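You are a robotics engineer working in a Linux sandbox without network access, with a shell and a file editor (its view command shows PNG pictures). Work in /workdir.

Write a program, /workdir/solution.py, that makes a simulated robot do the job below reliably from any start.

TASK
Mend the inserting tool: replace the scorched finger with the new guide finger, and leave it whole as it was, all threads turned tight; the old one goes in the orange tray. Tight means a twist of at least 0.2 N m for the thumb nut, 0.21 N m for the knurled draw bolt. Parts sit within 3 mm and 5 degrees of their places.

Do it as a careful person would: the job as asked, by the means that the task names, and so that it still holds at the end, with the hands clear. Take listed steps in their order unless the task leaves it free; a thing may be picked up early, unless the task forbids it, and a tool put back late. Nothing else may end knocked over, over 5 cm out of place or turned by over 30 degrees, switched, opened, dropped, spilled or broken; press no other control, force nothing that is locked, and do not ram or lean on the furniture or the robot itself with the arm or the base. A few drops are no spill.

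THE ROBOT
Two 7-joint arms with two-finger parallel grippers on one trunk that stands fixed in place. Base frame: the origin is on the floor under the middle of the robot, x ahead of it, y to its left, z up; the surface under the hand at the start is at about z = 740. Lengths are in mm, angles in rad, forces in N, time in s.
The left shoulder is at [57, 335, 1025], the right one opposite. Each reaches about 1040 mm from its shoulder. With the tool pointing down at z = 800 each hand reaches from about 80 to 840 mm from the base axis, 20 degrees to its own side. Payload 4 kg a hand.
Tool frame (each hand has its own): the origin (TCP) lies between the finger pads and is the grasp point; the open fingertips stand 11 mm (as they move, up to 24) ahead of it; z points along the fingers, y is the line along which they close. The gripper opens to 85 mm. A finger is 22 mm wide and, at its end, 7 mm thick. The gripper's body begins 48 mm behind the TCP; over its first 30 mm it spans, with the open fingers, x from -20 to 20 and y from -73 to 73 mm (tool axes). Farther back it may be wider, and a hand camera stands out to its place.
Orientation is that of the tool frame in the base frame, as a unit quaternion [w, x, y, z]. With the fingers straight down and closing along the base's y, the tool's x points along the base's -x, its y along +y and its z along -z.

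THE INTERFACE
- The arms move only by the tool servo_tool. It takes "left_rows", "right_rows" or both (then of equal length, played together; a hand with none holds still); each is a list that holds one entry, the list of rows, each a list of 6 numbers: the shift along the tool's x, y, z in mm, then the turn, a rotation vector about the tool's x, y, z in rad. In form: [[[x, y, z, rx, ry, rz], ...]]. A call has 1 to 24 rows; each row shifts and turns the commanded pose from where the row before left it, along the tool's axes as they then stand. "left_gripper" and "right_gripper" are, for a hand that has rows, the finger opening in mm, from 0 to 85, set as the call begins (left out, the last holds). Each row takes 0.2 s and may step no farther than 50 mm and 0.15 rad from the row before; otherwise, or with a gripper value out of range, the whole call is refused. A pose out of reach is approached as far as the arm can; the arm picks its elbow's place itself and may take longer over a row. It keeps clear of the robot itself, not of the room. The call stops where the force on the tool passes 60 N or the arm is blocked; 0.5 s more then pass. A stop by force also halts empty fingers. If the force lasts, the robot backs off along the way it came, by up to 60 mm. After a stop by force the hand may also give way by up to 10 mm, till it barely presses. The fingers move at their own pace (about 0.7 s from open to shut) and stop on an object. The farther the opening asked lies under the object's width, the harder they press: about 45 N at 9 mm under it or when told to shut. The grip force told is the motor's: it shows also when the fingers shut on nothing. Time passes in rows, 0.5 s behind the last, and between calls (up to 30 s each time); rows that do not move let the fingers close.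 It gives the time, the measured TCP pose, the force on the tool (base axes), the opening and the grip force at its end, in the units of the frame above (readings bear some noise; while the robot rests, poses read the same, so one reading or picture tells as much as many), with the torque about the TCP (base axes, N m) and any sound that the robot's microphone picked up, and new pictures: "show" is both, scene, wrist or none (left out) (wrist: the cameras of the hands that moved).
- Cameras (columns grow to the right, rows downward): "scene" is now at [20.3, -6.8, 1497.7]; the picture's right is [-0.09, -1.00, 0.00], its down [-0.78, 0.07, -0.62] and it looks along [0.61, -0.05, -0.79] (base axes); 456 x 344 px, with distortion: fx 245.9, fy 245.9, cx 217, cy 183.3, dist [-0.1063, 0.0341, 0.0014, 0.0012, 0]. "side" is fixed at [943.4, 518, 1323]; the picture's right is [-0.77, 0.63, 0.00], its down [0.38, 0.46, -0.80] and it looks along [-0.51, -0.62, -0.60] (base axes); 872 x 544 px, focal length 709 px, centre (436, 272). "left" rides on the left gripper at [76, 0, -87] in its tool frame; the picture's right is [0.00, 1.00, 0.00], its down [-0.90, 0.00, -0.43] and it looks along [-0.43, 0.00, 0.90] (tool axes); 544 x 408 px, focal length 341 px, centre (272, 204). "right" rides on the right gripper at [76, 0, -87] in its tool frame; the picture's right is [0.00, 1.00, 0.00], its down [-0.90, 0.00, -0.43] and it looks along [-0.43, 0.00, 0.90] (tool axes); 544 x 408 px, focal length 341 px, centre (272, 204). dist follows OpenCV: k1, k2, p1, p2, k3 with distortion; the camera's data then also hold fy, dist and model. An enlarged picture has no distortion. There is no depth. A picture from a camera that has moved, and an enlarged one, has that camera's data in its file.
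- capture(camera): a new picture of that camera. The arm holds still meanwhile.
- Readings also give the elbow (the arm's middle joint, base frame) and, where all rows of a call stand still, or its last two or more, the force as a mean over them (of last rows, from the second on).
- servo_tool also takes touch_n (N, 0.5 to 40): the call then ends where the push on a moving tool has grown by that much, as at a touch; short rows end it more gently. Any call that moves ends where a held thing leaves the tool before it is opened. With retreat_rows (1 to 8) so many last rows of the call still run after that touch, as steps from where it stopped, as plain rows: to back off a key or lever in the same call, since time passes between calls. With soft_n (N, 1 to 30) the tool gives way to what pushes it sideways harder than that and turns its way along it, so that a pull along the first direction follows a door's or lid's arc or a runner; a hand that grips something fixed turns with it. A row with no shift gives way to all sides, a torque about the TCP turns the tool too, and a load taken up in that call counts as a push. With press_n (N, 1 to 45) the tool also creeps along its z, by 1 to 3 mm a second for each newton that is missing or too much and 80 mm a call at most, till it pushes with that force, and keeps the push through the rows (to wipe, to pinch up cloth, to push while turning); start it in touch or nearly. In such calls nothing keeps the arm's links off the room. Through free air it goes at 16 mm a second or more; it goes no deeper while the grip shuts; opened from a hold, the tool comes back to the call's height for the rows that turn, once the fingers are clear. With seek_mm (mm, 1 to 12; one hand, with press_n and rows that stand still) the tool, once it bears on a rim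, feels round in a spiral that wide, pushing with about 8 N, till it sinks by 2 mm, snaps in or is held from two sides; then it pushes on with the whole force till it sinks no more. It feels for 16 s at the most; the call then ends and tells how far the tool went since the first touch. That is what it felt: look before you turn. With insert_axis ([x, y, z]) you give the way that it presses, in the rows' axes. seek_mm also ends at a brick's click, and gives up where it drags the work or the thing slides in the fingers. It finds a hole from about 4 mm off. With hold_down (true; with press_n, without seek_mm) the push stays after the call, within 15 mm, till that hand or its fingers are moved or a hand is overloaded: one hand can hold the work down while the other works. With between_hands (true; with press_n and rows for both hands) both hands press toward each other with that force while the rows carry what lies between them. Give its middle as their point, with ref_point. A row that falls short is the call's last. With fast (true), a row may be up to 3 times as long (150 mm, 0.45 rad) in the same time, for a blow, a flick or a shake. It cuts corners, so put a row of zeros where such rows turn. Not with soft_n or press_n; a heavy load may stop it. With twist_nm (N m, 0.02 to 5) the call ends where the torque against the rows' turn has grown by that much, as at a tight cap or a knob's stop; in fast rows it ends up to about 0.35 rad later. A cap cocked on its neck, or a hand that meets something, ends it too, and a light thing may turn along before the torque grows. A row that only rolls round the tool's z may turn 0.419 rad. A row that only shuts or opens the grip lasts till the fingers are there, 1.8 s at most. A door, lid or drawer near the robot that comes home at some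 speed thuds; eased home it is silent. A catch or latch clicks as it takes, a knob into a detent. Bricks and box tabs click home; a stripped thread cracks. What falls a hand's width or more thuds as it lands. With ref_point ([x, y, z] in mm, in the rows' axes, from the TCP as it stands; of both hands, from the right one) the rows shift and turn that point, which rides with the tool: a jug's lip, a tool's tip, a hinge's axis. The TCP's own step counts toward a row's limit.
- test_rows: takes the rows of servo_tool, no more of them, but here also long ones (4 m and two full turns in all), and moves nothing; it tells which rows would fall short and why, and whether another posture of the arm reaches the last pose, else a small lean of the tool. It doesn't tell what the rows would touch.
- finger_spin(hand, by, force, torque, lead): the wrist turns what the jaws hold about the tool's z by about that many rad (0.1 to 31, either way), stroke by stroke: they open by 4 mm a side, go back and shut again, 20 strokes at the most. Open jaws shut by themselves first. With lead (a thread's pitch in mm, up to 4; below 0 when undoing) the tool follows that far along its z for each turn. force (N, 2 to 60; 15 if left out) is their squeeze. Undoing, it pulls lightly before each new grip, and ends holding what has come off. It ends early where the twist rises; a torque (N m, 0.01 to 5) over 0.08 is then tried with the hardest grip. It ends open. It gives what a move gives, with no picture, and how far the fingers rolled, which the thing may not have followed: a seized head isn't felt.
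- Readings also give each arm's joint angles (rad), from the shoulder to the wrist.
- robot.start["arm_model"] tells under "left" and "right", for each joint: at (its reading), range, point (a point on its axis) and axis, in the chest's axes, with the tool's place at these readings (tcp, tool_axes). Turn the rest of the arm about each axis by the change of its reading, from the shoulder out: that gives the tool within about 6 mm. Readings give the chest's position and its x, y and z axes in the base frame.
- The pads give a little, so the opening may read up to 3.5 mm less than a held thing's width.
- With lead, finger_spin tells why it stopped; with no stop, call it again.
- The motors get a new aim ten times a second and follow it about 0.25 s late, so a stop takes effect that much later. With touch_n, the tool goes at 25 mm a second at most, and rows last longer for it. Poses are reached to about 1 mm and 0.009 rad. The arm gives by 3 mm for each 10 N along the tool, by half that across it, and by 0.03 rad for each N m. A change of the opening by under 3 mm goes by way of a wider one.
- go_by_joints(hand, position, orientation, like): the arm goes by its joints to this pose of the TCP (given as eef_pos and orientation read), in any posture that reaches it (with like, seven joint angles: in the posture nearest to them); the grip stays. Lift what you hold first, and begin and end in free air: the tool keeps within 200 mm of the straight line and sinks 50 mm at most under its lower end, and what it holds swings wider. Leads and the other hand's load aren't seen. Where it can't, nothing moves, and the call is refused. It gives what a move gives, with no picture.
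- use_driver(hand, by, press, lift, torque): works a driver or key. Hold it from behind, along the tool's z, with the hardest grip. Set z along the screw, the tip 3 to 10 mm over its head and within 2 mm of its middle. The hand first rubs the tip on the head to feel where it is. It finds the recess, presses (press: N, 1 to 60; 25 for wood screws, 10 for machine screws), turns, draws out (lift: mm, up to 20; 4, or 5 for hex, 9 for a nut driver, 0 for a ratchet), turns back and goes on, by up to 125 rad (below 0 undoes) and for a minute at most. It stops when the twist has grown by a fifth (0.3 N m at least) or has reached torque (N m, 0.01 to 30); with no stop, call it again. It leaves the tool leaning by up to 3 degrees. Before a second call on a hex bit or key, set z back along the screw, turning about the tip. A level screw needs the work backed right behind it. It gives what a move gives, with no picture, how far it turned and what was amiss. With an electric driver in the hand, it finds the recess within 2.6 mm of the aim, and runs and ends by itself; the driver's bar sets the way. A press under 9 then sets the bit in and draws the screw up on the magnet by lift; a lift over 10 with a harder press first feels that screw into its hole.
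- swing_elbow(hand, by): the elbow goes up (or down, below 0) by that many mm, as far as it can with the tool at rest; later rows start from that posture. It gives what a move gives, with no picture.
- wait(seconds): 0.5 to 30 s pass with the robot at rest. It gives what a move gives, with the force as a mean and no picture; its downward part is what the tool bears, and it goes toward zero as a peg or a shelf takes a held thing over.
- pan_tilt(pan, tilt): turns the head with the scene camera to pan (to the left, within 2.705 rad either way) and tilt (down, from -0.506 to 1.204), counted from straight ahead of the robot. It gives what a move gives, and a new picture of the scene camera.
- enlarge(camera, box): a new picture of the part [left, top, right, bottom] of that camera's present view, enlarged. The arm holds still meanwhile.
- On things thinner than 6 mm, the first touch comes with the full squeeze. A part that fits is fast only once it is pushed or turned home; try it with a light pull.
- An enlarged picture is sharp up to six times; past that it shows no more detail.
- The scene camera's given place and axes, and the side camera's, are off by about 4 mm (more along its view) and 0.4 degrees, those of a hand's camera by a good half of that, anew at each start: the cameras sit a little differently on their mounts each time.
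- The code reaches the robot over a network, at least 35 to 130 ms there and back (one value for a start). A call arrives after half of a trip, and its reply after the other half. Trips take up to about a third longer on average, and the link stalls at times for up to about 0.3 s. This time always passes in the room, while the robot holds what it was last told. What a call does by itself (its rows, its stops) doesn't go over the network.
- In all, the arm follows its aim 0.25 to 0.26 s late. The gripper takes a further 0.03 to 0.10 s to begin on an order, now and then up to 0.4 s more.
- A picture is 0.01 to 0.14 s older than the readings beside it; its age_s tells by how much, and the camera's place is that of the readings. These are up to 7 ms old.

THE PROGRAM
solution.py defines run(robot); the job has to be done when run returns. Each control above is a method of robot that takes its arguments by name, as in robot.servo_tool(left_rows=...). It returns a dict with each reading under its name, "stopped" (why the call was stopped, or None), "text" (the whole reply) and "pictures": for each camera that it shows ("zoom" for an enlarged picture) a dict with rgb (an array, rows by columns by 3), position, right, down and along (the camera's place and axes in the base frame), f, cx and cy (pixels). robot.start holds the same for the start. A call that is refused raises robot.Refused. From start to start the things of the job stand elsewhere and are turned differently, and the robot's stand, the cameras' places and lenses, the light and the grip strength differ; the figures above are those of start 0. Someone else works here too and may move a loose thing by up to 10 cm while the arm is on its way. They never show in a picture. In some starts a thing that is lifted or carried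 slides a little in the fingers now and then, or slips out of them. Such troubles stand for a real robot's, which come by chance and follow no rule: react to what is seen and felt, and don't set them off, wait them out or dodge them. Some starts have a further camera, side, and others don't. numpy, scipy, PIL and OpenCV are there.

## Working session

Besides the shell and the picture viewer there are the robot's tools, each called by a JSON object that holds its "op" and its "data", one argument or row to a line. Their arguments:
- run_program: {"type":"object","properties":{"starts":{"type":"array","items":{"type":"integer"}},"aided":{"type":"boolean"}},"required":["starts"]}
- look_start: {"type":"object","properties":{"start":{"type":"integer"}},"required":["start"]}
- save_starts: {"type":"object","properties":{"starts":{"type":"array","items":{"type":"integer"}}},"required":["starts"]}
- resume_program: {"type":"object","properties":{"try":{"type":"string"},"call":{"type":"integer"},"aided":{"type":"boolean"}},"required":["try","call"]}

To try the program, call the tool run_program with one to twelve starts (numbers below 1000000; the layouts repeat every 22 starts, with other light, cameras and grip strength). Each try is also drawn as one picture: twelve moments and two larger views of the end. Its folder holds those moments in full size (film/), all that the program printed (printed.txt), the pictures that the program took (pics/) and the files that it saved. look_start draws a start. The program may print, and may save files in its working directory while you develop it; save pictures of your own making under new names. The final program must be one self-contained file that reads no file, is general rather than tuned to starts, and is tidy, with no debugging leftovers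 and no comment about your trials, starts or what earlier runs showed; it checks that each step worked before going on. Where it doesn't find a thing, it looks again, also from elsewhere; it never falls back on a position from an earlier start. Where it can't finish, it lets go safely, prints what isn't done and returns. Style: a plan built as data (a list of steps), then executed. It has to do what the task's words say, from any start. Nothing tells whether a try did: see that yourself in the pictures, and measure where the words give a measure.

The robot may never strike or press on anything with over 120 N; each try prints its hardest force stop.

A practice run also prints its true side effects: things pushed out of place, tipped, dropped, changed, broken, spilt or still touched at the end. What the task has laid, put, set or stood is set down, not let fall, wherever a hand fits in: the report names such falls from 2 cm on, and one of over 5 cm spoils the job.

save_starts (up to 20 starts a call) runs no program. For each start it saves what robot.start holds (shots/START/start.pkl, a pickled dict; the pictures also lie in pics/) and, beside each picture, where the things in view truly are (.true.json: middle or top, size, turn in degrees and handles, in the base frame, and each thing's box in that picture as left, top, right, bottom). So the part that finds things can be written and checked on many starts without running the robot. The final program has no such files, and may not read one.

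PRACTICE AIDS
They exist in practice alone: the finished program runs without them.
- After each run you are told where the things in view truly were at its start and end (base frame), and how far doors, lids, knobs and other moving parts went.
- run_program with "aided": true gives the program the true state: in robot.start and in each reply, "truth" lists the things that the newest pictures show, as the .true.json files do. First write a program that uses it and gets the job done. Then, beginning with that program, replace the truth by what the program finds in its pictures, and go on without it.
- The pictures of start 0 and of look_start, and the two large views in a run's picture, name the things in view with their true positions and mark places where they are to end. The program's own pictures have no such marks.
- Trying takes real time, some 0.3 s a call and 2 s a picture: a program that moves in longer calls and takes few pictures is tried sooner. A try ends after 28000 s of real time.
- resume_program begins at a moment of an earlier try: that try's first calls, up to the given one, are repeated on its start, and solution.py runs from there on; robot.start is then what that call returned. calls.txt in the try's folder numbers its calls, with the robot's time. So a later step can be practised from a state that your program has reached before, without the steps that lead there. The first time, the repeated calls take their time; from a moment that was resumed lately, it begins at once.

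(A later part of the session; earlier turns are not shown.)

```bash
cd /workdir && cat src/a_geom.py src/b_parts.py src/g_plan.py
```

```text
"""Mends the inserting tool: takes it apart, swaps the scorched finger and builds it up again.

Lengths are in mm and angles in rad. A pose is a position p with a rotation matrix: R for a
hand, Q for a thing. The plan is the list of steps at the end of the file.
"""
import itertools
from dataclasses import dataclass, replace
from functools import cached_property

import cv2
import numpy as np
from scipy import ndimage
from scipy.spatial import ConvexHull
from scipy.spatial.transform import Rotation

TABLE = 740.0
UP = np.array([0.0, 0.0, 1.0])
LEVEL = np.eye(3)


class Trouble(Exception):
    """A step did not do what it was meant to."""


class Slipped(Trouble):
    """The hand has lost the part."""


class Missed(Trouble):
    """The hand has not got hold of the part."""


# ---------------------------------------------------------------- geometry

def norm(v):
    return float(np.linalg.norm(v))


def unit(v):
    return np.asarray(v, float) / norm(v)


def turn(v):
    return Rotation.from_rotvec(v).as_matrix()


def turn_of(R):
    return Rotation.from_matrix(R).as_rotvec()


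def about_z(angle):
    c, s = np.cos(angle), np.sin(angle)
    return np.array([[c, -s, 0], [s, c, 0], [0, 0, 1.0]])


def heading(angle):
    return about_z(angle)[:, 0]


def bearing(v):
    return float(np.arctan2(v[1], v[0]))


def around(count, span=2 * np.pi):
    return np.arange(count) * span / count


def flat(v):
    return np.array([v[0], v[1], 0.0])


def at(p, z):
    return np.array([p[0], p[1], z], float)


def swing(a, b):
    """The smallest rotation that takes direction a to direction b, as a rotation vector."""
    n = np.cross(a, b)
    return unit(n) * np.arctan2(norm(n), a @ b) if norm(n) > 1e-9 else np.zeros(3)


def hand_axes(yaw, tilt=0.0):
    """Fingers down with the camera side towards yaw; a positive tilt leans the wrist that way."""
    return about_z(yaw) @ np.diag([1.0, -1.0, -1.0]) @ turn([0.0, -tilt, 0.0])


def pad_reach(opening):
    """How far the fingertips stand ahead of the TCP."""
    return np.sqrt(57.15 ** 2 - (opening / 2 - 5.5) ** 2) - 32.6


def hand_boxes(opening):
    """The hand as rounded boxes in its own axes: centre, half sizes, radius. Fingers first."""
    tip, y = pad_reach(opening), opening / 2
    finger = np.array([[0, y + 3.5, tip - 19, 11, 3.5, 19, 0], [0, y + 8, tip - 28, 7, 3, 9, 4],
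                       [0, y + 15, tip - 51, 8, 0, 0, 14], [0, y / 2 + 34, -58, 8, 0, 4, 16]])
    body = [[0, 0, -72, 8, 28, 12, 14], [0, 0, -215, 0, 0, 105, 52], [-45, 0, -100, 0, 0, 0, 26],
            [85, 0, -95, 0, 0, 0, 27], [62, 0, -145, 0, 20, 0, 33]]
    return np.r_[finger, finger * [1, -1, 1, 1, 1, 1, 1], body]


def clearance(boxes, p, R, points):
    """The least distance of boxes at a pose from the table and the points; below 0 they cut."""
    lowest = p[2] + boxes[:, :3] @ R[2] - boxes[:, 3:6] @ np.abs(R[2]) - boxes[:, 6]
    local = (points[points[:, 2] > lowest.min() - 20] - p) @ R
    beyond = np.abs(local[:, None] - boxes[:, :3]) - boxes[:, 3:6]
    gaps = np.linalg.norm(np.maximum(beyond, 0), axis=2) + np.minimum(beyond.max(2), 0) - boxes[:, 6]
    return min(lowest.min() - TABLE, gaps.min(initial=20))


def crowding(boxes, p, R, points):
    """A cost that grows steeply as the boxes come near the table or the points."""
    gap = clearance(boxes, p, R, points)
    return 2 * np.exp(min(-gap / 2.5, 30)) + 3 * min(gap, 0) ** 2


# ---------------------------------------------------------------- the things of the job

COLOURS = {  # hue (degrees), saturation and value, each from and to
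    "red": (-40, 12, 0.4, 1.1, 0.15, 2), "amber": (22, 55, 0.33, 1.1, 0.25, 2),
    "brass": (5, 60, 0.33, 1.1, 0.22, 2), "bronze": (3, 40, 0.3, 1.1, 0.1, 2),
    "orange": (6, 29, 0.5, 1.1, 0.25, 2), "cream": (18, 75, 0.1, 0.48, 0.33, 2),
    "rust": (-12, 24, 0.4, 1.1, 0.06, 0.55), "black": (-99, 299, -1, 0.5, -1, 0.52),
    "steel": (-99, 299, -1, 0.3, 0.12, 2)}


@dataclass(eq=False)
class Piece:
    """A convex piece of a thing; the outline of a traced piece shows in pictures."""
    points: np.ndarray
    colour: str = None
    traced: bool = True
    solid: bool = True
    floor: bool = False     # whether a fallen part can come to lie on it

    def moved(self, p, Q):
        return replace(self, points=self.points @ Q.T + p)

    @cached_property
    def filling(self):
        """Points all over the piece, for clearance tests."""
        hull, low, high = ConvexHull(self.points), self.points.min(0), self.points.max(0)
        counts = np.ceil((high - low) / max(4, (hull.volume / 100) ** (1 / 3))).astype(int) + 1
        grid = np.array(list(itertools.product(*map(np.linspace, low, high, counts))))
        return np.r_[self.points, grid[(grid @ hull.equations[:, :3].T + hull.equations[:, 3]).max(1) < 0.1]]


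def disc(r, z, x=0.0, y=0.0):
    return np.array([r * heading(a) + [x, y, z] for a in around(48 if r > 20 else 20)])


def drum(r, z0, z1, x=0.0, y=0.0, bevel=0.0):
    return np.r_[disc(r, z0, x, y), disc(r, z1 - bevel, x, y), disc(r - bevel, z1, x, y)]


def block(dx, dy, z0, z1, x=0.0, y=0.0, corner=0.0):
    rim = [(np.array([dx / 2 - corner, dy / 2 - corner, 0]) + corner * heading(a)) * [sx, sy, 0]
           for sx in (-1, 1) for sy in (-1, 1) for a in np.linspace(0, np.pi / 2, 5 if corner else 1)]
    return np.array([v + [x, y, z] for v in rim for z in (z0, z1)])


def hole(r, z, x=0.0):
    return Piece(disc(r, z, x), solid=False)


@dataclass(eq=False)
class Grip:
    """The hand's pose in the axes of the part that it holds."""
    offset: np.ndarray
    axes: np.ndarray
    yaw: float
    width: float
    opening: float
    cost: float = 0.0
    exact: bool = True      # whether the part may go into the tool from this grip

    def hand(self, p, Q):
        return p + Q @ self.offset, Q @ self.axes

    def part(self, p, R):
        Q = R @ self.axes.T
        return p - Q @ self.offset, Q

    def resembles(self, other):
        return np.abs(np.diag(self.axes.T @ other.axes)).sum() > 2.8 and norm(self.offset - other.offset) < 10


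def grips(width, opening, height, past, yaws, tilts, x=0.0, cost=0.0, exact=True):
    """Grips whose fingertips reach so far past a point of the part; tilts are in degrees."""
    found = []
    for yaw, tilt in itertools.product(yaws, np.radians(tilts)):
        axes = hand_axes(yaw, tilt)
        offset = np.array([x, 0, height]) - axes[:, 2] * (pad_reach(width) - past)
        found.append(Grip(offset, axes, yaw, width, opening, cost + 2 * abs(tilt) * exact, exact))
    return found


def rescues(width, opening, height, past, yaws, tilts):
    """Grips for a part that has fallen over or is hard to reach."""
    return grips(width, opening, height, past, yaws, (*tilts, *np.negative(tilts)), cost=6, exact=False)


def tipped(degrees):
    return turn([0, np.radians(degrees), 0])


def lying(Q):
    return abs(Q[2, 2]) < 0.9


def turned_round(Q, count):
    return [about_z(a) @ Q for a in around(count)]


@dataclass(eq=False)
class Kind:
    """What is known of a sort of thing. Its origin is the middle of its underside."""
    shape: list
    fold: int = 0           # how many times it looks alike in a full turn; 0 if it is round
    grips: list = ()
    rise: float = 0.0       # the lift that frees it from its seat
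    leeway: float = 0.0     # stopping no higher than this over its seat, it has gone in
    thread: float = 0.0     # how much higher it stands when it is unscrewed
    rests: tuple = (LEVEL,)  # the ways in which it can stand or lie; it is put down in the first

    @cached_property
    def points(self):
        return np.concatenate([piece.points for piece in self.shape])

    @cached_property
    def middle(self):
        return (self.points.min(0) + self.points.max(0)) / 2

    @cached_property
    def boxes(self):
        spans = [(piece.points.min(0), piece.points.max(0)) for piece in self.shape if piece.solid]
        return np.array([[*(low + high) / 2, *(high - low) / 2, 0] for low, high in spans])

    def attitudes(self, rest=LEVEL, count=24):
        """A way of resting, in all directions that look different."""
        if lying(rest):
            return turned_round(rest, count)
        return turned_round(rest, count)[:count // 2] if self.fold else [rest]

    def propped(self, rest):
        """Attitudes near a way of resting, with one side propped up."""
        if lying(rest):
            return [Q for degrees in (-14, 14) for Q in turned_round(tipped(degrees) @ rest, 48)]
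        return [turn(0.33 * heading(a)) @ Q for Q in self.attitudes(rest, 48) for a in around(8)]

    def resting(self, spot, Q):
        """The position at which the thing, turned by Q, rests with its middle over the spot."""
        return at(spot - Q @ self.middle, spot[2] - (self.points @ Q[2]).min())


STUDS, FLANGE = (-62.0, 62.0), 13.6
BODY = Kind(fold=2, shape=[
    Piece(drum(85, 0, FLANGE, bevel=1), "amber", floor=True), Piece(drum(38, FLANGE, 34), traced=False),
    *(Piece(drum(5.5, FLANGE, 17.2, *70 * heading(a + np.pi / 6)[:2])) for a in around(6)),
    *(Piece(drum(r, FLANGE, z, x), traced=False) for x in STUDS for r, z in ((8, 38), (3, 57.5)))])
HOLDER = Kind(fold=2, shape=[
    *(Piece(block(21, 21.4, 0, 3.5, x), "steel") for x in (-26.7, 26.7)),
    *(Piece(drum(4.2, 3.5, 7, x), "steel") for x in (-27.8, 27.8)),
    Piece(block(32.6, 27, 0, 4.2), "cream"), Piece(block(23.2, 20.2, 4.2, 21), "cream", traced=False),
    Piece(block(5, 7, 21, 81), traced=False, solid=False)])
TRAY = Kind(fold=2, shape=[
    Piece(np.r_[block(126, 106, 0, 0, corner=10), block(131, 111, 28, 30, corner=11)], "orange", solid=False),
    Piece(block(124, 104, 0, 4), "orange", traced=False, floor=True),
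    *(Piece(block(4, 100, 0, 29, x=x), "orange", traced=False) for x in (-63, 63)),
    *(Piece(block(120, 4, 0, 29, y=y), "orange", traced=False) for y in (-53, 53))])
SLIGHT, ALL_ROUND = (0, -5, 5, -11, 11), around(24)
BOLT = Kind(
    [Piece(drum(2.1, 0, 80), "steel"), Piece(drum(10.5, 80, 84), "red"), Piece(drum(13.5, 84, 96), "red")],
    grips=grips(27, 42, 90, 6, ALL_ROUND, (-55, 55)) + rescues(27, 44, 90, 5, (0, np.pi), (65, 82, 100, 115)),
    rise=88, leeway=8, thread=4.4, rests=(tipped(82.5),))
CAP = Kind(
    [Piece(drum(27.9, 0, 21.5, bevel=2.2), "cream"), hole(8.2, 21.5), hole(23.5, 0),
     Piece(np.r_[disc(8.2, 8), disc(1, 0)], solid=False)],
    grips=(grips(56, 72, 11, 7, ALL_ROUND, SLIGHT) + rescues(56, 76, 13, 4, ALL_ROUND, (22, 40, 50, 90))
           + rescues(56, 76, 8.5, 4, ALL_ROUND, (130, 140))),
    rise=34, leeway=3.5, rests=(LEVEL, tipped(90), tipped(180)))
STRIPPER = Kind(
    [Piece(drum(16.6, 0, 10), "bronze"), Piece(drum(7.8, 10, 71), "bronze"), hole(4.4, 71)],
    grips=(grips(16, 26, 65.5, 6, ALL_ROUND, SLIGHT) + rescues(16, 32, 45, 3, ALL_ROUND, (25, 50, 60, 70))
           + rescues(16, 32, 30, 6, (0, np.pi), (80, 98, 115))),
    rise=68, leeway=8, rests=(LEVEL, tipped(98.2)))
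NUT = Kind(
    [Piece(drum(7, 0, 6), "brass"), Piece(drum(12.1, 6, 17), "brass"), hole(3.2, 17), hole(3.2, 0)],
    grips=(grips(25, 33, 11, 6.5, ALL_ROUND, (0,)) + rescues(25, 38, 12, 2.5, ALL_ROUND, (20, 40, 50))
           + rescues(25, 38, 10.5, 5, (0, np.pi), (72, 90, 108)) + rescues(25, 38, 5, 2.5, ALL_ROUND, (130, 140))),
    rise=14, leeway=5, thread=6, rests=(LEVEL, tipped(90), tipped(180)))
RING = Kind(
    [Piece(block(144, 18.4, 0, 12, corner=9.2), "black"), Piece(drum(29.5, 0, 12), "black"),
     hole(23.3, 12), *(hole(3.5, 12, x) for x in STUDS)],
    grips=(grips(59, 74, 6, 3, (0, np.pi), (0, -5, 5))
           + rescues(59, 72, 7.5, 1, [a for a in around(18) if abs(np.sin(a)) < 0.7], (3, 15, 28))),
    fold=2, rise=68, leeway=4.5)


def finger_kind(colour):
    """A guide finger, held across its thickness (its x axis) or, by one edge, across its breadth."""
    blade = np.r_[block(5, 7, 0, 70), block(2, 5, 77.5, 77.5)]
    holds = grips(5, 14, 62, 10, (-np.pi / 2, np.pi / 2), (0, -6, 6, -12, 12))
    for x in (-7, 7):
        holds += grips(7, 17, 62, 10, (0, np.pi), (0, -8, 8, -16, 16), x, cost=0.5)
    for width, yaws in ((5, (-np.pi / 2, np.pi / 2)), (7, (0, np.pi))):
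        for height, (tilt, past) in itertools.product((34, 48, 62), ((55, -5), (66, -2.2), (90, 2))):
            holds += rescues(width, width + 10, height, past, yaws, (tilt,))
    return Kind([Piece(block(11, 7, 16, 20), colour), Piece(blade, colour)], fold=2, grips=holds, rise=70, leeway=7,
                rests=(tipped(90) @ about_z(np.pi / 2), tipped(93.3)))


FINGER, SCORCHED = finger_kind("steel"), finger_kind("rust")
SLOTS = [f"finger {k}" for k in range(6)]
ASSEMBLY = {  # name: kind, seat in the axes of the tool's body, turn there
    **{name: (FINGER, at(20 * heading(a), 18.5), a) for name, a in zip(SLOTS, around(6))},
    "clamp ring": (RING, UP * 38, 0), "stripper": (STRIPPER, UP * 38, 0),
    "first nut": (NUT, [STUDS[0], 0, 50], 0), "second nut": (NUT, [STUDS[1], 0, 50], 0),
    "guide cap": (CAP, UP * 88.5, 0), "draw bolt": (BOLT, UP * 30, 0)}


@dataclass(eq=False)
class Thing:
    """A thing on the bench, and where it is thought to be."""
    name: str
    kind: Kind
    p: np.ndarray
    Q: np.ndarray
    seat: tuple = None
    place: str = "table"    # or "tool", "holder", "tray", "hand", "flange" or "lost"
    shunned: tuple = ()     # the grips that have failed on it

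    @property
    def middle(self):
        return self.p + self.Q @ self.kind.middle

    def pieces(self):
        return [piece.moved(self.p, self.Q) for piece in self.kind.shape]


def tool_with(names):
    """The tool's body with the named parts on it, as one thing to look for."""
    parts = [piece.moved(np.array(p), about_z(a))
             for kind, p, a in map(ASSEMBLY.get, names) for piece in kind.shape]
    for piece in parts:
        piece.traced &= piece.points[:, 2].max() > 60 and piece.colour not in ("steel", "bronze")
        piece.colour = piece.colour if piece.colour in ("red", "cream", "black") else None
    return Kind(BODY.shape + parts, fold=2)


# ---------------------------------------------------------------- the plan

PLAN = [
    ("find_tool",), ("survey",),
    ("unscrew", "draw bolt"), ("bring", "draw bolt", "table"),
    ("bring", "guide cap", "table"),
    ("bring", "stripper", "table"),
    ("unscrew", "first nut"), ("bring", "first nut", "table"),
    ("unscrew", "second nut"), ("bring", "second nut", "table"),
    ("bring", "clamp ring", "table"),
    ("find_scorched",), ("bring", "scorched finger", "tray"), ("check_lies", "scorched finger", "tray"),
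    ("bring", "new finger", "tool"),
    ("bring", "clamp ring", "tool"),
    ("bring", "second nut", "tool"), ("screw_on", "second nut"),
    ("bring", "first nut", "tool"), ("screw_on", "first nut"), ("check_tight", "second nut"),
    ("bring", "stripper", "tool"),
    ("bring", "guide cap", "tool"),
    ("bring", "draw bolt", "tool"), ("screw_on", "draw bolt"),
    ("inspect",), ("withdraw",),
]


def in_words(step):
    skill, *names = step
    return f"{skill.replace('_', ' ')} {' to '.join('the ' + name for name in names)}".strip()


def run(robot):
    worker = Worker(robot)
    for index, (skill, *names) in enumerate(PLAN):
        try:
            getattr(worker, skill)(*names)
        except Exception as trouble:
            print(f"Stopped: {trouble}.")
            print(f"Not done: {'; '.join(map(in_words, PLAN[index:]))}.")
            worker.stand_down()
            return
    print("The tool is mended.")
```

```bash
cd /workdir && cat src/c_see.py src/d_arm.py
```

```text
# ---------------------------------------------------------------- seeing

BENCH_GREY = np.array([0.43, 0.455, 0.5], np.float32)


def best_first(results):
    """Results that begin with their score, in falling order."""
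    return sorted(results, key=lambda result: -result[0])


def within(x, low, high, soft):
    return np.clip(0.5 + np.minimum(x - low, high - x) / soft, 0, 1)


def doubled(directions):
    """Directions in a picture with their angles doubled, so that opposite ones agree."""
    x, y = np.moveaxis(directions, -1, 0)
    return np.stack([x * x - y * y, 2 * x * y], -1)


class View:
    """A picture with its camera. Colours are judged against the table's colour in it."""

    def __init__(self, picture, table=None):
        self.f = np.array([picture["f"], picture.get("fy", picture["f"])])
        self.centre = np.array([picture["cx"], picture["cy"]]) - 0.5
        rgb = np.asarray(picture["rgb"], np.float32) / 255
        if picture.get("dist") is not None:
            K = np.r_[np.c_[np.diag(self.f), self.centre], [UP]]
            rgb = cv2.undistort(rgb, K, np.array(picture["dist"], float))
        self.rgb = cv2.GaussianBlur(rgb, (0, 0), 0.7)
        self.lab = cv2.cvtColor(self.rgb, cv2.COLOR_RGB2Lab)
        self.size = np.array(rgb.shape[1::-1])
        self.given = np.array(picture["position"]), np.c_[picture["right"], picture["down"], picture["along"]]
        self.origin, self.axes = self.given
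        self.table, self.maps = self.commonest_grey() if table is None else table, {}
        self.hidden = np.zeros(rgb.shape[:2], np.uint8)

    def commonest_grey(self):
        colours = self.rgb[::4, ::4].reshape(-1, 3)
        r, g, b = np.log((colours + 0.01) / BENCH_GREY).T
        grey = (np.abs(r - b + 0.05) < 0.25) & (np.abs(g - (r + b) / 2) < 0.05) & (np.abs(g) < 0.5)
        return np.median(colours[grey], 0) if grey.any() else BENCH_GREY

    def remount(self, mount, shift=0.0):
        """Correct the given camera pose by a shift and a turn in the camera's own axes."""
        origin, axes = self.given
        self.origin, self.axes = origin + axes @ mount[:3] + shift, axes @ turn(mount[3:])

    def pixel(self, points):
        local = (np.asarray(points, float) - self.origin) @ self.axes
        return self.centre + self.f * local[..., :2] / np.maximum(local[..., 2:], 1.0)

    def ground(self, pixel, z):
        ray = self.axes @ np.r_[(pixel - self.centre) / self.f, 1]
        return self.origin + ray * (z - self.origin[2]) / min(ray[2], -1e-3)

    def shows(self, pixels, hidden=None):
        """Which pixels lie in the picture and are not hidden."""
        seen = np.all((pixels >= 3) & (pixels <= self.size - 4), -1)
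        columns, rows = pixels[seen].round().astype(int).T
        seen[seen] = (self.hidden if hidden is None else hidden)[rows, columns] == 0
        return seen

    @staticmethod
    def sample(image, pixels):
        return cv2.remap(image, pixels.astype(np.float32), None, cv2.INTER_LINEAR)

    @staticmethod
    def fill(image, pixels, value, margin=0):
        polygon = (np.clip(pixels, -2000, 2000) * 8).round().astype(np.int32)
        cv2.fillConvexPoly(image, polygon, value, shift=3)
        if margin:
            cv2.polylines(image, [polygon], True, value, 2 * margin, shift=3)

    def hulls(self, shape, p=np.zeros(3), Q=LEVEL):
        """Each piece with the points and the pixels of its outline, the lowest piece first."""
        for piece in sorted(shape, key=lambda piece: round((piece.points @ Q[2].round()).max(), 1)):
            pixels = self.pixel(piece.points @ Q.T + p)
            order = cv2.convexHull(pixels.astype(np.float32), returnPoints=False)[:, 0]
            yield piece, piece.points[order], pixels[order]

    def mask(self, pieces, margin=0):
        covered = np.zeros_like(self.hidden)
        for _, _, pixels in self.hulls(pieces):
            self.fill(covered, pixels, 1, margin)
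        return covered

    def likeness(self, colour):
        """For each pixel, how well it fits one of COLOURS, "table" or "warm", from 0 to 1."""
        if colour not in self.maps:
            rgb = self.rgb * (BENCH_GREY / self.table)
            r, g, b = np.moveaxis(np.log((cv2.blur(rgb, (3, 3)) + 0.01) / (BENCH_GREY + 0.01)), 2, 0)
            if colour == "warm":
                like = within(r - b, 0.38, 9, 0.1)
            elif colour == "table":
                like = (within(r - b, -0.25, 0.13, 0.06) * within(g - (r + b) / 2, -0.08, 0.05, 0.03)
                        * within(g, -0.55, 0.55, 0.2))
            else:
                h, s, v = np.moveaxis(cv2.cvtColor(rgb.astype(np.float32), cv2.COLOR_RGB2HSV), 2, 0)
                h0, h1, s0, s1, v0, v1 = COLOURS[colour]
                like = within((h + 90) % 360 - 90, h0, h1, 8) * within(s, s0, s1, 0.1) * within(v, v0, v1, 0.1)
                table = self.likeness("table")
                if colour == "black":
                    darker = (v + 0.01) / (cv2.morphologyEx(v, cv2.MORPH_CLOSE, np.ones((41, 41))) + 0.01)
                    table = table * within(darker, 0.8, 9, 0.1)
                like = like * (1 - table)
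            self.maps[colour] = like.astype(np.float32)
        return self.maps[colour]

    def plain(self, area):
        """The part of an area that has the area's commonest colour."""
        if not area.any():
            return area
        difference = (self.lab - np.median(self.lab[area], 0)) * [0.6, 1, 1]
        return area & (np.linalg.norm(difference, axis=2) < 7)

    def grain(self, known):
        """For each pixel that no known piece stands on, the doubled direction of a colour edge there."""
        slopes = np.stack([cv2.Sobel(self.lab, -1, *way, scale=1 / 8) for way in ((1, 0), (0, 1))], -1)
        grain = doubled(slopes).sum(2)
        grain[self.mask([piece for piece in known if piece.solid and not piece.floor], margin=2) + self.hidden > 0] = 0
        return cv2.GaussianBlur(grain / (np.linalg.norm(grain, axis=2, keepdims=True) + 4), (0, 0), 1)

    def stands_free(self, pieces, known):
        """The share of the pieces' surroundings that is table or a known piece."""
        surroundings = self.mask(pieces, margin=7) > self.mask(pieces, margin=3)
        free = np.maximum(self.likeness("table"), self.mask(known, margin=2) | self.hidden)
        return free[surroundings].mean() if surroundings.any() else 0.0

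    def match(self, kind, p, Q, slack, taken):
        """Slide the thing's coloured silhouette by up to slack pixels: the best score and position."""
        middle = p + Q @ kind.middle
        pixels = self.pixel(kind.points @ Q.T + p)
        step = max(1.0, np.ptp(pixels, axis=0).max() / 56)
        corner, slide = pixels.min(0) - 4 * step, int(np.ceil(slack / step))
        width, height = (np.ptp(pixels, axis=0) / step).astype(int) + 9
        names = [None, *sorted({piece.colour for piece in kind.shape} - {None})]
        labels = np.zeros((height, width), np.uint8)
        for piece, _, outline in self.hulls(kind.shape, p, Q):
            self.fill(labels, (outline - corner) / step, 1 + names.index(piece.colour))
        body = (labels > 0).astype(np.uint8)
        rim = cv2.dilate(body, np.ones((7, 7))) - cv2.dilate(body, np.ones((3, 3)))
        warp = np.c_[np.eye(2) * step, corner - slide * step]

        def window(image, outside):
            return cv2.warpAffine(image, warp, (width + 2 * slide, height + 2 * slide),
                                  flags=cv2.INTER_LINEAR | cv2.WARP_INVERSE_MAP, borderValue=outside)

        def mean(image, area):
            return np.maximum(cv2.matchTemplate(image, np.float32(area / max(area.sum(), 1)), cv2.TM_CCORR), 0)

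        unseen, others = window(self.hidden, 1) > 0, window(taken, 0) > 0
        too_broad = np.ones((int(3 * cv2.distanceTransform(body, cv2.DIST_L2, 3).max()) + 6,) * 2)
        likes = [cv2.morphologyEx(window(self.likeness(name), 0) * ~others, cv2.MORPH_TOPHAT, too_broad)
                 for name in names[1:]]
        score = 1
        for k, like in enumerate(likes):
            score = score * mean(np.where(unseen, np.float32(0.3), like), labels == k + 2) ** (1 / len(likes))
        apart = 0.7 * (1 - np.max(likes, 0)) + 0.3 * np.maximum(window(self.likeness("table"), 0), others)
        score = score * mean(np.where(unseen, 0.7, apart).astype(np.float32), rim)
        row, column = np.unravel_index(np.argmax(score), score.shape)
        found = self.ground(self.pixel(middle) + (np.array([column, row]) - slide) * step, middle[2])
        return float(score[row, column]), p + found - middle

    def search(self, kind, attitudes, level, taken, likely=lambda spot: True):
        """Scores and poses, the best first, of the places where a thing may rest in one of the attitudes."""
        colours = {piece.colour for piece in kind.shape} - {None}
        seen = [self.likeness(colour) * (self.hidden + taken == 0) > 0.5 for colour in colours]
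        scarce = min(seen, key=np.sum)
        tries, places = [], []
        for column, row in itertools.product(*(range(40, size, 80) for size in self.size)):
            spot = self.ground(np.array([column, row]), level)
            near = scarce[max(row - 70, 0):row + 70, max(column - 70, 0):column + 70]
            if near.sum() < 8 or norm(flat(spot)) > 1300:
                continue
            for Q in attitudes:
                score, p = self.match(kind, kind.resting(spot, Q), Q, 48, taken)
                if score > 0.15 and likely(p + Q @ kind.middle):
                    tries.append((score, p + Q @ kind.middle, p, Q))
        for _, middle, p, Q in best_first(tries):
            if len(places) < 6 and all(norm(middle - other) > 0.6 * np.ptp(kind.points) for other, _ in places):
                places.append((middle, self.match_near(kind, p, Q, taken)))
        return best_first(found for _, found in places)

    def match_near(self, kind, p, Q, taken):
        """The best score and pose close to a given one."""
        middle, tries = p + Q @ kind.middle, []
        for angle in np.radians((0, -3, 3, -6, 6, -9, 9) if kind.fold or lying(Q) else (0,)):
            turned = about_z(angle) @ Q
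            tries.append((*self.match(kind, middle - turned @ kind.middle, turned, 14, taken), turned))
        return best_first(tries)[0]

    def outline(self, shape, p, Q):
        """Points (in the shape's axes) along the visible outlines, with their outward normals."""
        points, normals, covered = [], [], self.hidden.copy()
        for piece, corners, pixels in reversed(list(self.hulls(shape, p, Q))):
            if piece.traced:
                sides = np.roll(pixels, -1, 0) - pixels
                lengths = np.linalg.norm(sides, axis=1) + 1e-9
                ends = np.cumsum(lengths)
                s = np.linspace(0, ends[-1], int(np.clip(ends[-1] / 3, 10, 140)), endpoint=False)
                k = np.searchsorted(ends, s, side="right")
                t = (1 - (ends[k] - s) / lengths[k])[:, None]
                seen = self.shows(pixels[k] + t * sides[k], covered)
                points.append(((1 - t) * corners[k] + t * np.roll(corners, -1, 0)[k])[seen])
                normals.append((sides[k, ::-1] * [1, -1] / lengths[k, None])[seen])
            self.fill(covered, pixels, 1, margin=2 if piece.solid or piece.colour else 1)
        return np.concatenate(points), np.concatenate(normals)

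    def edges(self, spots, normals, reach):
        """The strongest colour edge within reach along each normal: its offset and a weight."""
        steps = np.arange(-reach - 1.5, reach + 1.6, 0.5)
        across = normals[:, None, ::-1] * [1, -1]
        line = spots[:, None] + steps[:, None] * normals[:, None]
        colours = sum(self.sample(self.lab, line + k * across) for k in (-1, 0, 1)) * [0.2, 0.33, 0.33]
        slope = np.linalg.norm(colours[:, 4:] - colours[:, :-4], axis=2)
        steps, rows = steps[2:-2], np.arange(len(spots))
        k = 1 + np.argmax((slope * (1 - 0.4 * (steps / (reach + 0.5)) ** 2))[:, 1:-1], 1)
        a, b, c = slope[rows, k - 1], slope[rows, k], slope[rows, k + 1]
        peak = (b >= a) & (b >= c)
        shift = np.where(peak, 0.25 * (a - c) / np.minimum(a - 2 * b + c, -1e-6), 0)
        return steps[k] + shift, peak * np.clip((b - 1.2) / 4, 0, 1)


def fit_edges(views, shape, pose_of, spread, reaches=(6, 4, 2.5, 2, 2)):
    """Adjust the values behind pose_of, from 0, until the shape's outlines lie on the pictures' edges.

    Spread tells how far off each value may be. Returns the values and the share of the outline
    that the pictures bear out."""
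    spread = np.array(spread, float)
    values = np.zeros(len(spread))
    for reach in reaches:
        p, Q = pose_of(values)
        marks = []
        for view in views:
            points, normals = view.outline(shape, p, Q)
            if len(points) < 8:
                return values, 0.0
            spots = view.pixel(points @ Q.T + p)
            offset, weight = view.edges(spots, normals, reach)
            marks.append((view, points, normals, spots + normals * offset[:, None], weight))

        def misses(values):
            p, Q = pose_of(values)
            return np.concatenate([np.sum((view.pixel(points @ Q.T + p) - edge) * normals, 1)
                                   for view, points, normals, edge, _ in marks])

        weight = np.concatenate([mark[-1] for mark in marks])
        miss = misses(values)
        slopes = np.array([(misses(values + 0.01 * step) - miss) / 0.01 for step in np.diag(spread)]).T
        step = np.zeros(len(values))
        for scale in np.geomspace(reach, reach / 4, 6):
            w = weight / (1 + ((miss + slopes @ step) / scale) ** 2) ** 2
            stiffness = slopes.T @ (w[:, None] * slopes) + np.eye(len(step))
            step = -np.linalg.solve(stiffness, slopes.T @ (w * miss) + values / spread)
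        values = values + step * spread
    return values, float(np.mean(weight * (np.abs(misses(values)) < 0.6 * reaches[-1])))


def fit_pose(views, kind, p, Q, shift=(5, 5, 0.2), twist=(1e-3, 1e-3, 0.1)):
    """Refine a thing's pose about its middle: the share of its outline borne out, and the pose."""
    middle = p + Q @ kind.middle

    def pose_of(values):
        turned = turn(values[3:]) @ Q
        return middle + values[:3] - turned @ kind.middle, turned

    spins = kind.fold or lying(Q)
    values, support = fit_edges(views, kind.shape, pose_of, [*shift, *twist[:2], twist[2] if spins else 1e-6])
    return (support, *pose_of(values))


def sighting(view, kind, score, p, Q):
    """Refine a colour match by the edges: how sure it is, from 0 to 1, and the pose."""
    if score < 0.3:
        return 0.0, p, Q
    starts = [p] + [p + 2.5 * heading(a) for a in around(4)]
    shift = (5, 5, 2 if kind is TRAY else 0.2)
    support, p, Q = best_first(fit_pose([view], kind, start, Q, shift) for start in starts)[0]
    return score * support, p, Q


def by_outline(views, known, kind, poses, reach, lifts):
    """Slide a thing's outline over the edges that are not of known pieces: scores and poses, the best first.

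    From each pose the thing is shifted up to reach across the table and raised by each of the lifts."""
    steps = np.arange(-reach, reach + 1, 2.0)
    shifts = np.array(list(itertools.product(steps, steps, lifts)))
    grains, tries = [view.grain(known) for view in views], []
    for p, Q in poses:
        votes = [np.zeros((len(shifts), 1))]
        for view, grain in zip(views, grains):
            points, normals = (every[::2] for every in view.outline(kind.shape, p, Q))
            if len(points):
                pixels = view.pixel(points @ Q.T + p + shifts[:, None])
                votes.append(np.sum(view.sample(grain, pixels) * doubled(normals), 2))
        votes = np.concatenate(votes, 1)
        scores = votes.sum(1) / np.sqrt(votes.shape[1])
        tries.append((scores.max(), p + shifts[scores.argmax()], Q))
    return best_first(tries)


def from_two_sides(views, known, kind, spot, lifts):
    """How a thing rests near a spot of the table, on a floor or propped up: how sure that is, and the pose."""
    def likeliest(attitudes, lifts):
        return by_outline(views, known, kind, [(kind.resting(spot, Q), Q) for Q in attitudes], 12, lifts)[:3]

    def evidence(fit):
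        sureness, p, Q = fit
        return sureness * np.sqrt(sum(len(view.outline(kind.shape, p, Q)[0]) for view in views))

    fits = []
    for rest in kind.rests:
        for _, p, Q in likeliest(kind.attitudes(rest, 72), lifts):
            fits.append(fit_pose(views, kind, p, Q, (5, 5, 2 if kind is TRAY else 0.3)))
        for _, p, Q in likeliest(kind.propped(rest), (0, 4, 9)):
            support, p, Q = fit_pose(views, kind, p, Q, (3, 3, 3), (0.1, 0.1, 0.1))
            fits.append((support - 0.13, p, Q))
    support, p, Q = max(fits, key=evidence)
    free = np.mean([view.stands_free([piece.moved(p, Q) for piece in kind.shape], known) for view in views])
    return support * min(free + 0.1, 1), p, Q


# ---------------------------------------------------------------- one arm

class Arm:
    """Keeps track of an arm's commanded pose and moves it to poses in the base frame."""

    def __init__(self, robot, side):
        self.robot, self.side = robot, side
        model = robot.start["arm_model"][side]
        joints, axes = np.array(model["point"]), np.array(model["axis"])
        self.shoulder = np.array(robot.start["chest position"]) + at(joints[0], joints[1][2])
        self.upper, self.fore = norm(joints[3] - joints[1]), norm(joints[5] - joints[3])
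        self.wrist = norm(np.array(model["tcp"]) - joints[5])
        self.roll_sign = np.sign(axes[6] @ np.array(model["tool_axes"][2]))
        self.outward = 1.0 if side == "left" else -1.0
        self.mount = self.table = None      # of the hand camera, once it is calibrated
        self.shift = np.zeros(3)            # makes this arm's readings agree with the other's
        self.held = self.hold = None        # the thing in the hand and the grip on it
        self.read(robot.start)
        self.resync()

    def read(self, reply):
        def get(name):
            return reply[f"{self.side}_{name}"]

        w, x, y, z = get("orientation")
        self.p, self.R = np.array(get("eef_pos")) + self.shift, Rotation.from_quat([x, y, z, w]).as_matrix()
        self.force = np.array(reply.get(f"{self.side}_mean force", get("force")))
        self.twist = float(np.array(get("wrist_torque")) @ UP)
        self.opening, self.roll = get("opening"), self.roll_sign * get("joint angles")[6]
        self.stopped = reply.get("stopped") or ("out of reach" if "out of reach" in reply.get("text", "") else "")

    def resync(self):
        """Take the commanded pose from the measured one, less what the arm gives under load."""
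        push = self.R.T @ self.force if norm(self.force) > 2 else np.zeros(3)
        self.aim_p, self.aim_R = self.p - self.R @ (push * [0.15, 0.15, 0.3]), self.R
        self.fixes = 1

    def posture(self, p, R):
        """Spare reach, wrist bend and wrist roll at a pose, with the elbow up and a little out."""
        reach = p - self.wrist * R[:, 2] - self.shoulder
        d = norm(reach)
        u = reach / d
        along = min((d * d + self.upper ** 2 - self.fore ** 2) / (2 * d), self.upper)
        up = unit(UP - u * u[2])
        elbow = 0.94 * up + 0.34 * self.outward * np.cross(up, u)
        x, y, z = R.T @ unit(reach - along * u - np.sqrt(self.upper ** 2 - along ** 2) * elbow)
        return self.upper + self.fore - d, np.arccos(np.clip(z, -1, 1)), np.arctan2(-y, x)

    def strain(self, p, R):
        """How awkward a pose is: about 1 where it nears a limit of the arm, far more beyond."""
        spare, bend, roll = self.posture(p, R)
        across = -self.outward * bearing(p - self.wrist * R[:, 2] - self.shoulder)
        excess = np.array([(10 - spare) / 6, 3 - spare, (spare - 330) / 30, (across - 0.88) / 0.07, (bend - 1.9) / 0.1,
                           (0.4 - bend) / 0.12, (abs(roll - 0.25 * self.outward) - 2.3) / 0.2])
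        return float(np.exp(np.minimum(excess, 30)).sum())

    def eased(self, p, R, spare=14):
        """R, leaned towards the shoulder as far as it takes to bring p within reach."""
        axis = np.cross(UP, unit(flat(self.shoulder - p)))
        for lean in np.arange(0, 1.2, 0.01):
            if self.posture(p, turn(axis * lean) @ R)[0] >= spare:
                return turn(axis * lean) @ R
        return R

    def rolled(self, p, R, roll):
        """R, turned about its own z so that the wrist has this roll."""
        return R @ about_z(roll - self.posture(p, R)[2])

    def path(self, p0, R0, p, R, speed):
        """Poses, a row apart, up to (p, R), rolling the way that keeps the wrist in range."""
        lean = swing(R0[:, 2], R[:, 2])
        roll = turn_of((turn(lean) @ R0).T @ R)[2]

        def pose(t, roll):
            return p0 + t * (p - p0), turn(t * lean) @ R0 @ about_z(t * roll)

        def winding(roll):
            rolls = np.unwrap([self.posture(*pose(t, roll))[2] for t in np.linspace(0, 1, 13)])
            return abs(rolls[-1] + 2 * np.pi * round((self.roll - rolls[0]) / (2 * np.pi)))

        if abs(roll) > 0.3:
            roll = min((roll, roll - np.sign(roll) * 2 * np.pi), key=winding)
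        n = int(np.ceil(max(norm(p - p0) / (0.2 * speed), np.hypot(norm(lean), roll) / 0.135, 1)))
        return [pose(i / n, roll) for i in range(1, n + 1)]

    def servo(self, poses, opening=None, **options):
        """Play poses; returns True if the call was stopped or fell short before their end."""
        if opening is not None:
            options[f"{self.side}_gripper"] = float(opening)
        for i in range(0, len(poses), 24):
            part = [(self.aim_p, self.aim_R)] + poses[i:i + 24]
            rows = [[float(v) for v in (*R0.T @ (p - p0), *turn_of(R0.T @ R))]
                    for (p0, R0), (p, R) in zip(part, part[1:])]
            self.read(self.robot.servo_tool(**{f"{self.side}_rows": [rows]}, **options))
            self.aim_p, self.aim_R = part[-1]
            if self.stopped:
                self.resync()
            elif norm(self.force) < 2.5:
                self.fixes = min(self.fixes + 1, 5)
                self.aim_p = self.aim_p + (self.p - self.aim_p) / self.fixes
                self.aim_R = turn(turn_of(self.R @ self.aim_R.T) / self.fixes) @ self.aim_R
            self.follow_load()
            if self.stopped:
                return True
        return False

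    def follow_load(self):
        if self.held:
            thing = self.held
            thing.p, thing.Q = self.hold.part(self.p, self.R)
            if "left the tool" in self.stopped or self.opening < max(self.hold.width - 6, 1):
                thing.place, self.held = "lost", None
                raise Slipped(f"the {thing.name} slipped out of the hand")

    def move(self, p, R=None, speed=200, opening=None, rest=0, **options):
        R = self.aim_R if R is None else R
        return self.servo(self.path(self.aim_p, self.aim_R, p, R, speed) + [(p, R)] * rest, opening, **options)

    def go(self, p, R=None, **options):
        """A move through free air that has to arrive."""
        if self.move(p, R, **options) and norm(self.p - p) > 3:
            raise Trouble(f"the {self.side} hand did not get to {np.round(p)}: {self.stopped}")

    def unwind(self):
        """From high over the table, go by the joints to the arm's plainest posture."""
        self.read(self.robot.go_by_joints(hand=self.side, position=at(self.shoulder + [440, 0, 0], 1090).tolist(),
                                          orientation=[0, 1, 0, 0], like=[0, 0.5, -0.3, 1.3, 0.2, 1.4, 0]))
        self.resync()
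        self.follow_load()

    def settle(self, p, R, within=0.6):
        """Trim what is left of the hand's error across the table."""
        for _ in range(2):
            error = flat(self.p - p)
            if np.abs(error).max() < within:
                break
            self.aim_p = at(p, self.aim_p[2]) + 0.75 * error
            self.go(p, R, rest=1)

    def rolling(self, angle, p):
        """Poses at p that turn the hand clockwise, as seen from the wrist."""
        n = int(np.ceil(abs(angle) / 0.41))
        return [(p, self.aim_R @ about_z(angle * i / n)) for i in range(1, n + 1)]

    def roll_to(self, R, sense):
        """The roll, in this sense, that brings the hand round to R."""
        return sense * ((sense * turn_of(self.aim_R.T @ R)[2] + 0.5) % (2 * np.pi) - 0.5)

    def roll_by(self, angle, sink=0.0, **options):
        """Sink a little and then roll; returns how far the hand went."""
        p, R = self.aim_p - sink * UP, self.aim_R
        if self.servo([(p, R)] * bool(sink) + self.rolling(angle, p), **options):
            return -self.roll_to(R, -np.sign(angle))
        return angle

    def fingers(self, opening):
        self.servo([(self.aim_p, self.aim_R)], opening)

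    def look(self, at_load=False):
        """A picture from the hand camera, with the fingers and, unless it is looked at, their load as hidden."""
        view = View(self.robot.capture(camera=self.side)["pictures"][self.side], self.table)
        view.remount(np.zeros(6) if self.mount is None else self.mount, self.shift)
        boxes = hand_boxes(self.opening)[:8] + [0, 0, 0, 1, 1, 1, 0]
        boxes[:, 3:6] += 0.7 * boxes[:, 6:]
        view.hidden = view.mask([Piece(block(2 * dx, 2 * dy, z - dz, z + dz, x, y)).moved(self.p, self.R)
                                 for x, y, z, dx, dy, dz, _ in boxes], margin=2)
        if self.held and not at_load:
            view.hidden |= view.mask(self.held.pieces(), margin=12)
        return view

    def hold_on(self, thing, grip):
        """Note how the thing sits between the shut fingers, which have centred it."""
        offset, axes = thing.Q.T @ (self.p - thing.p), thing.Q.T @ self.aim_R
        self.hold = replace(grip, offset=offset - axes[:, 1] * (offset @ axes[:, 1]), axes=axes)
        self.held, thing.place = thing, "hand"
```

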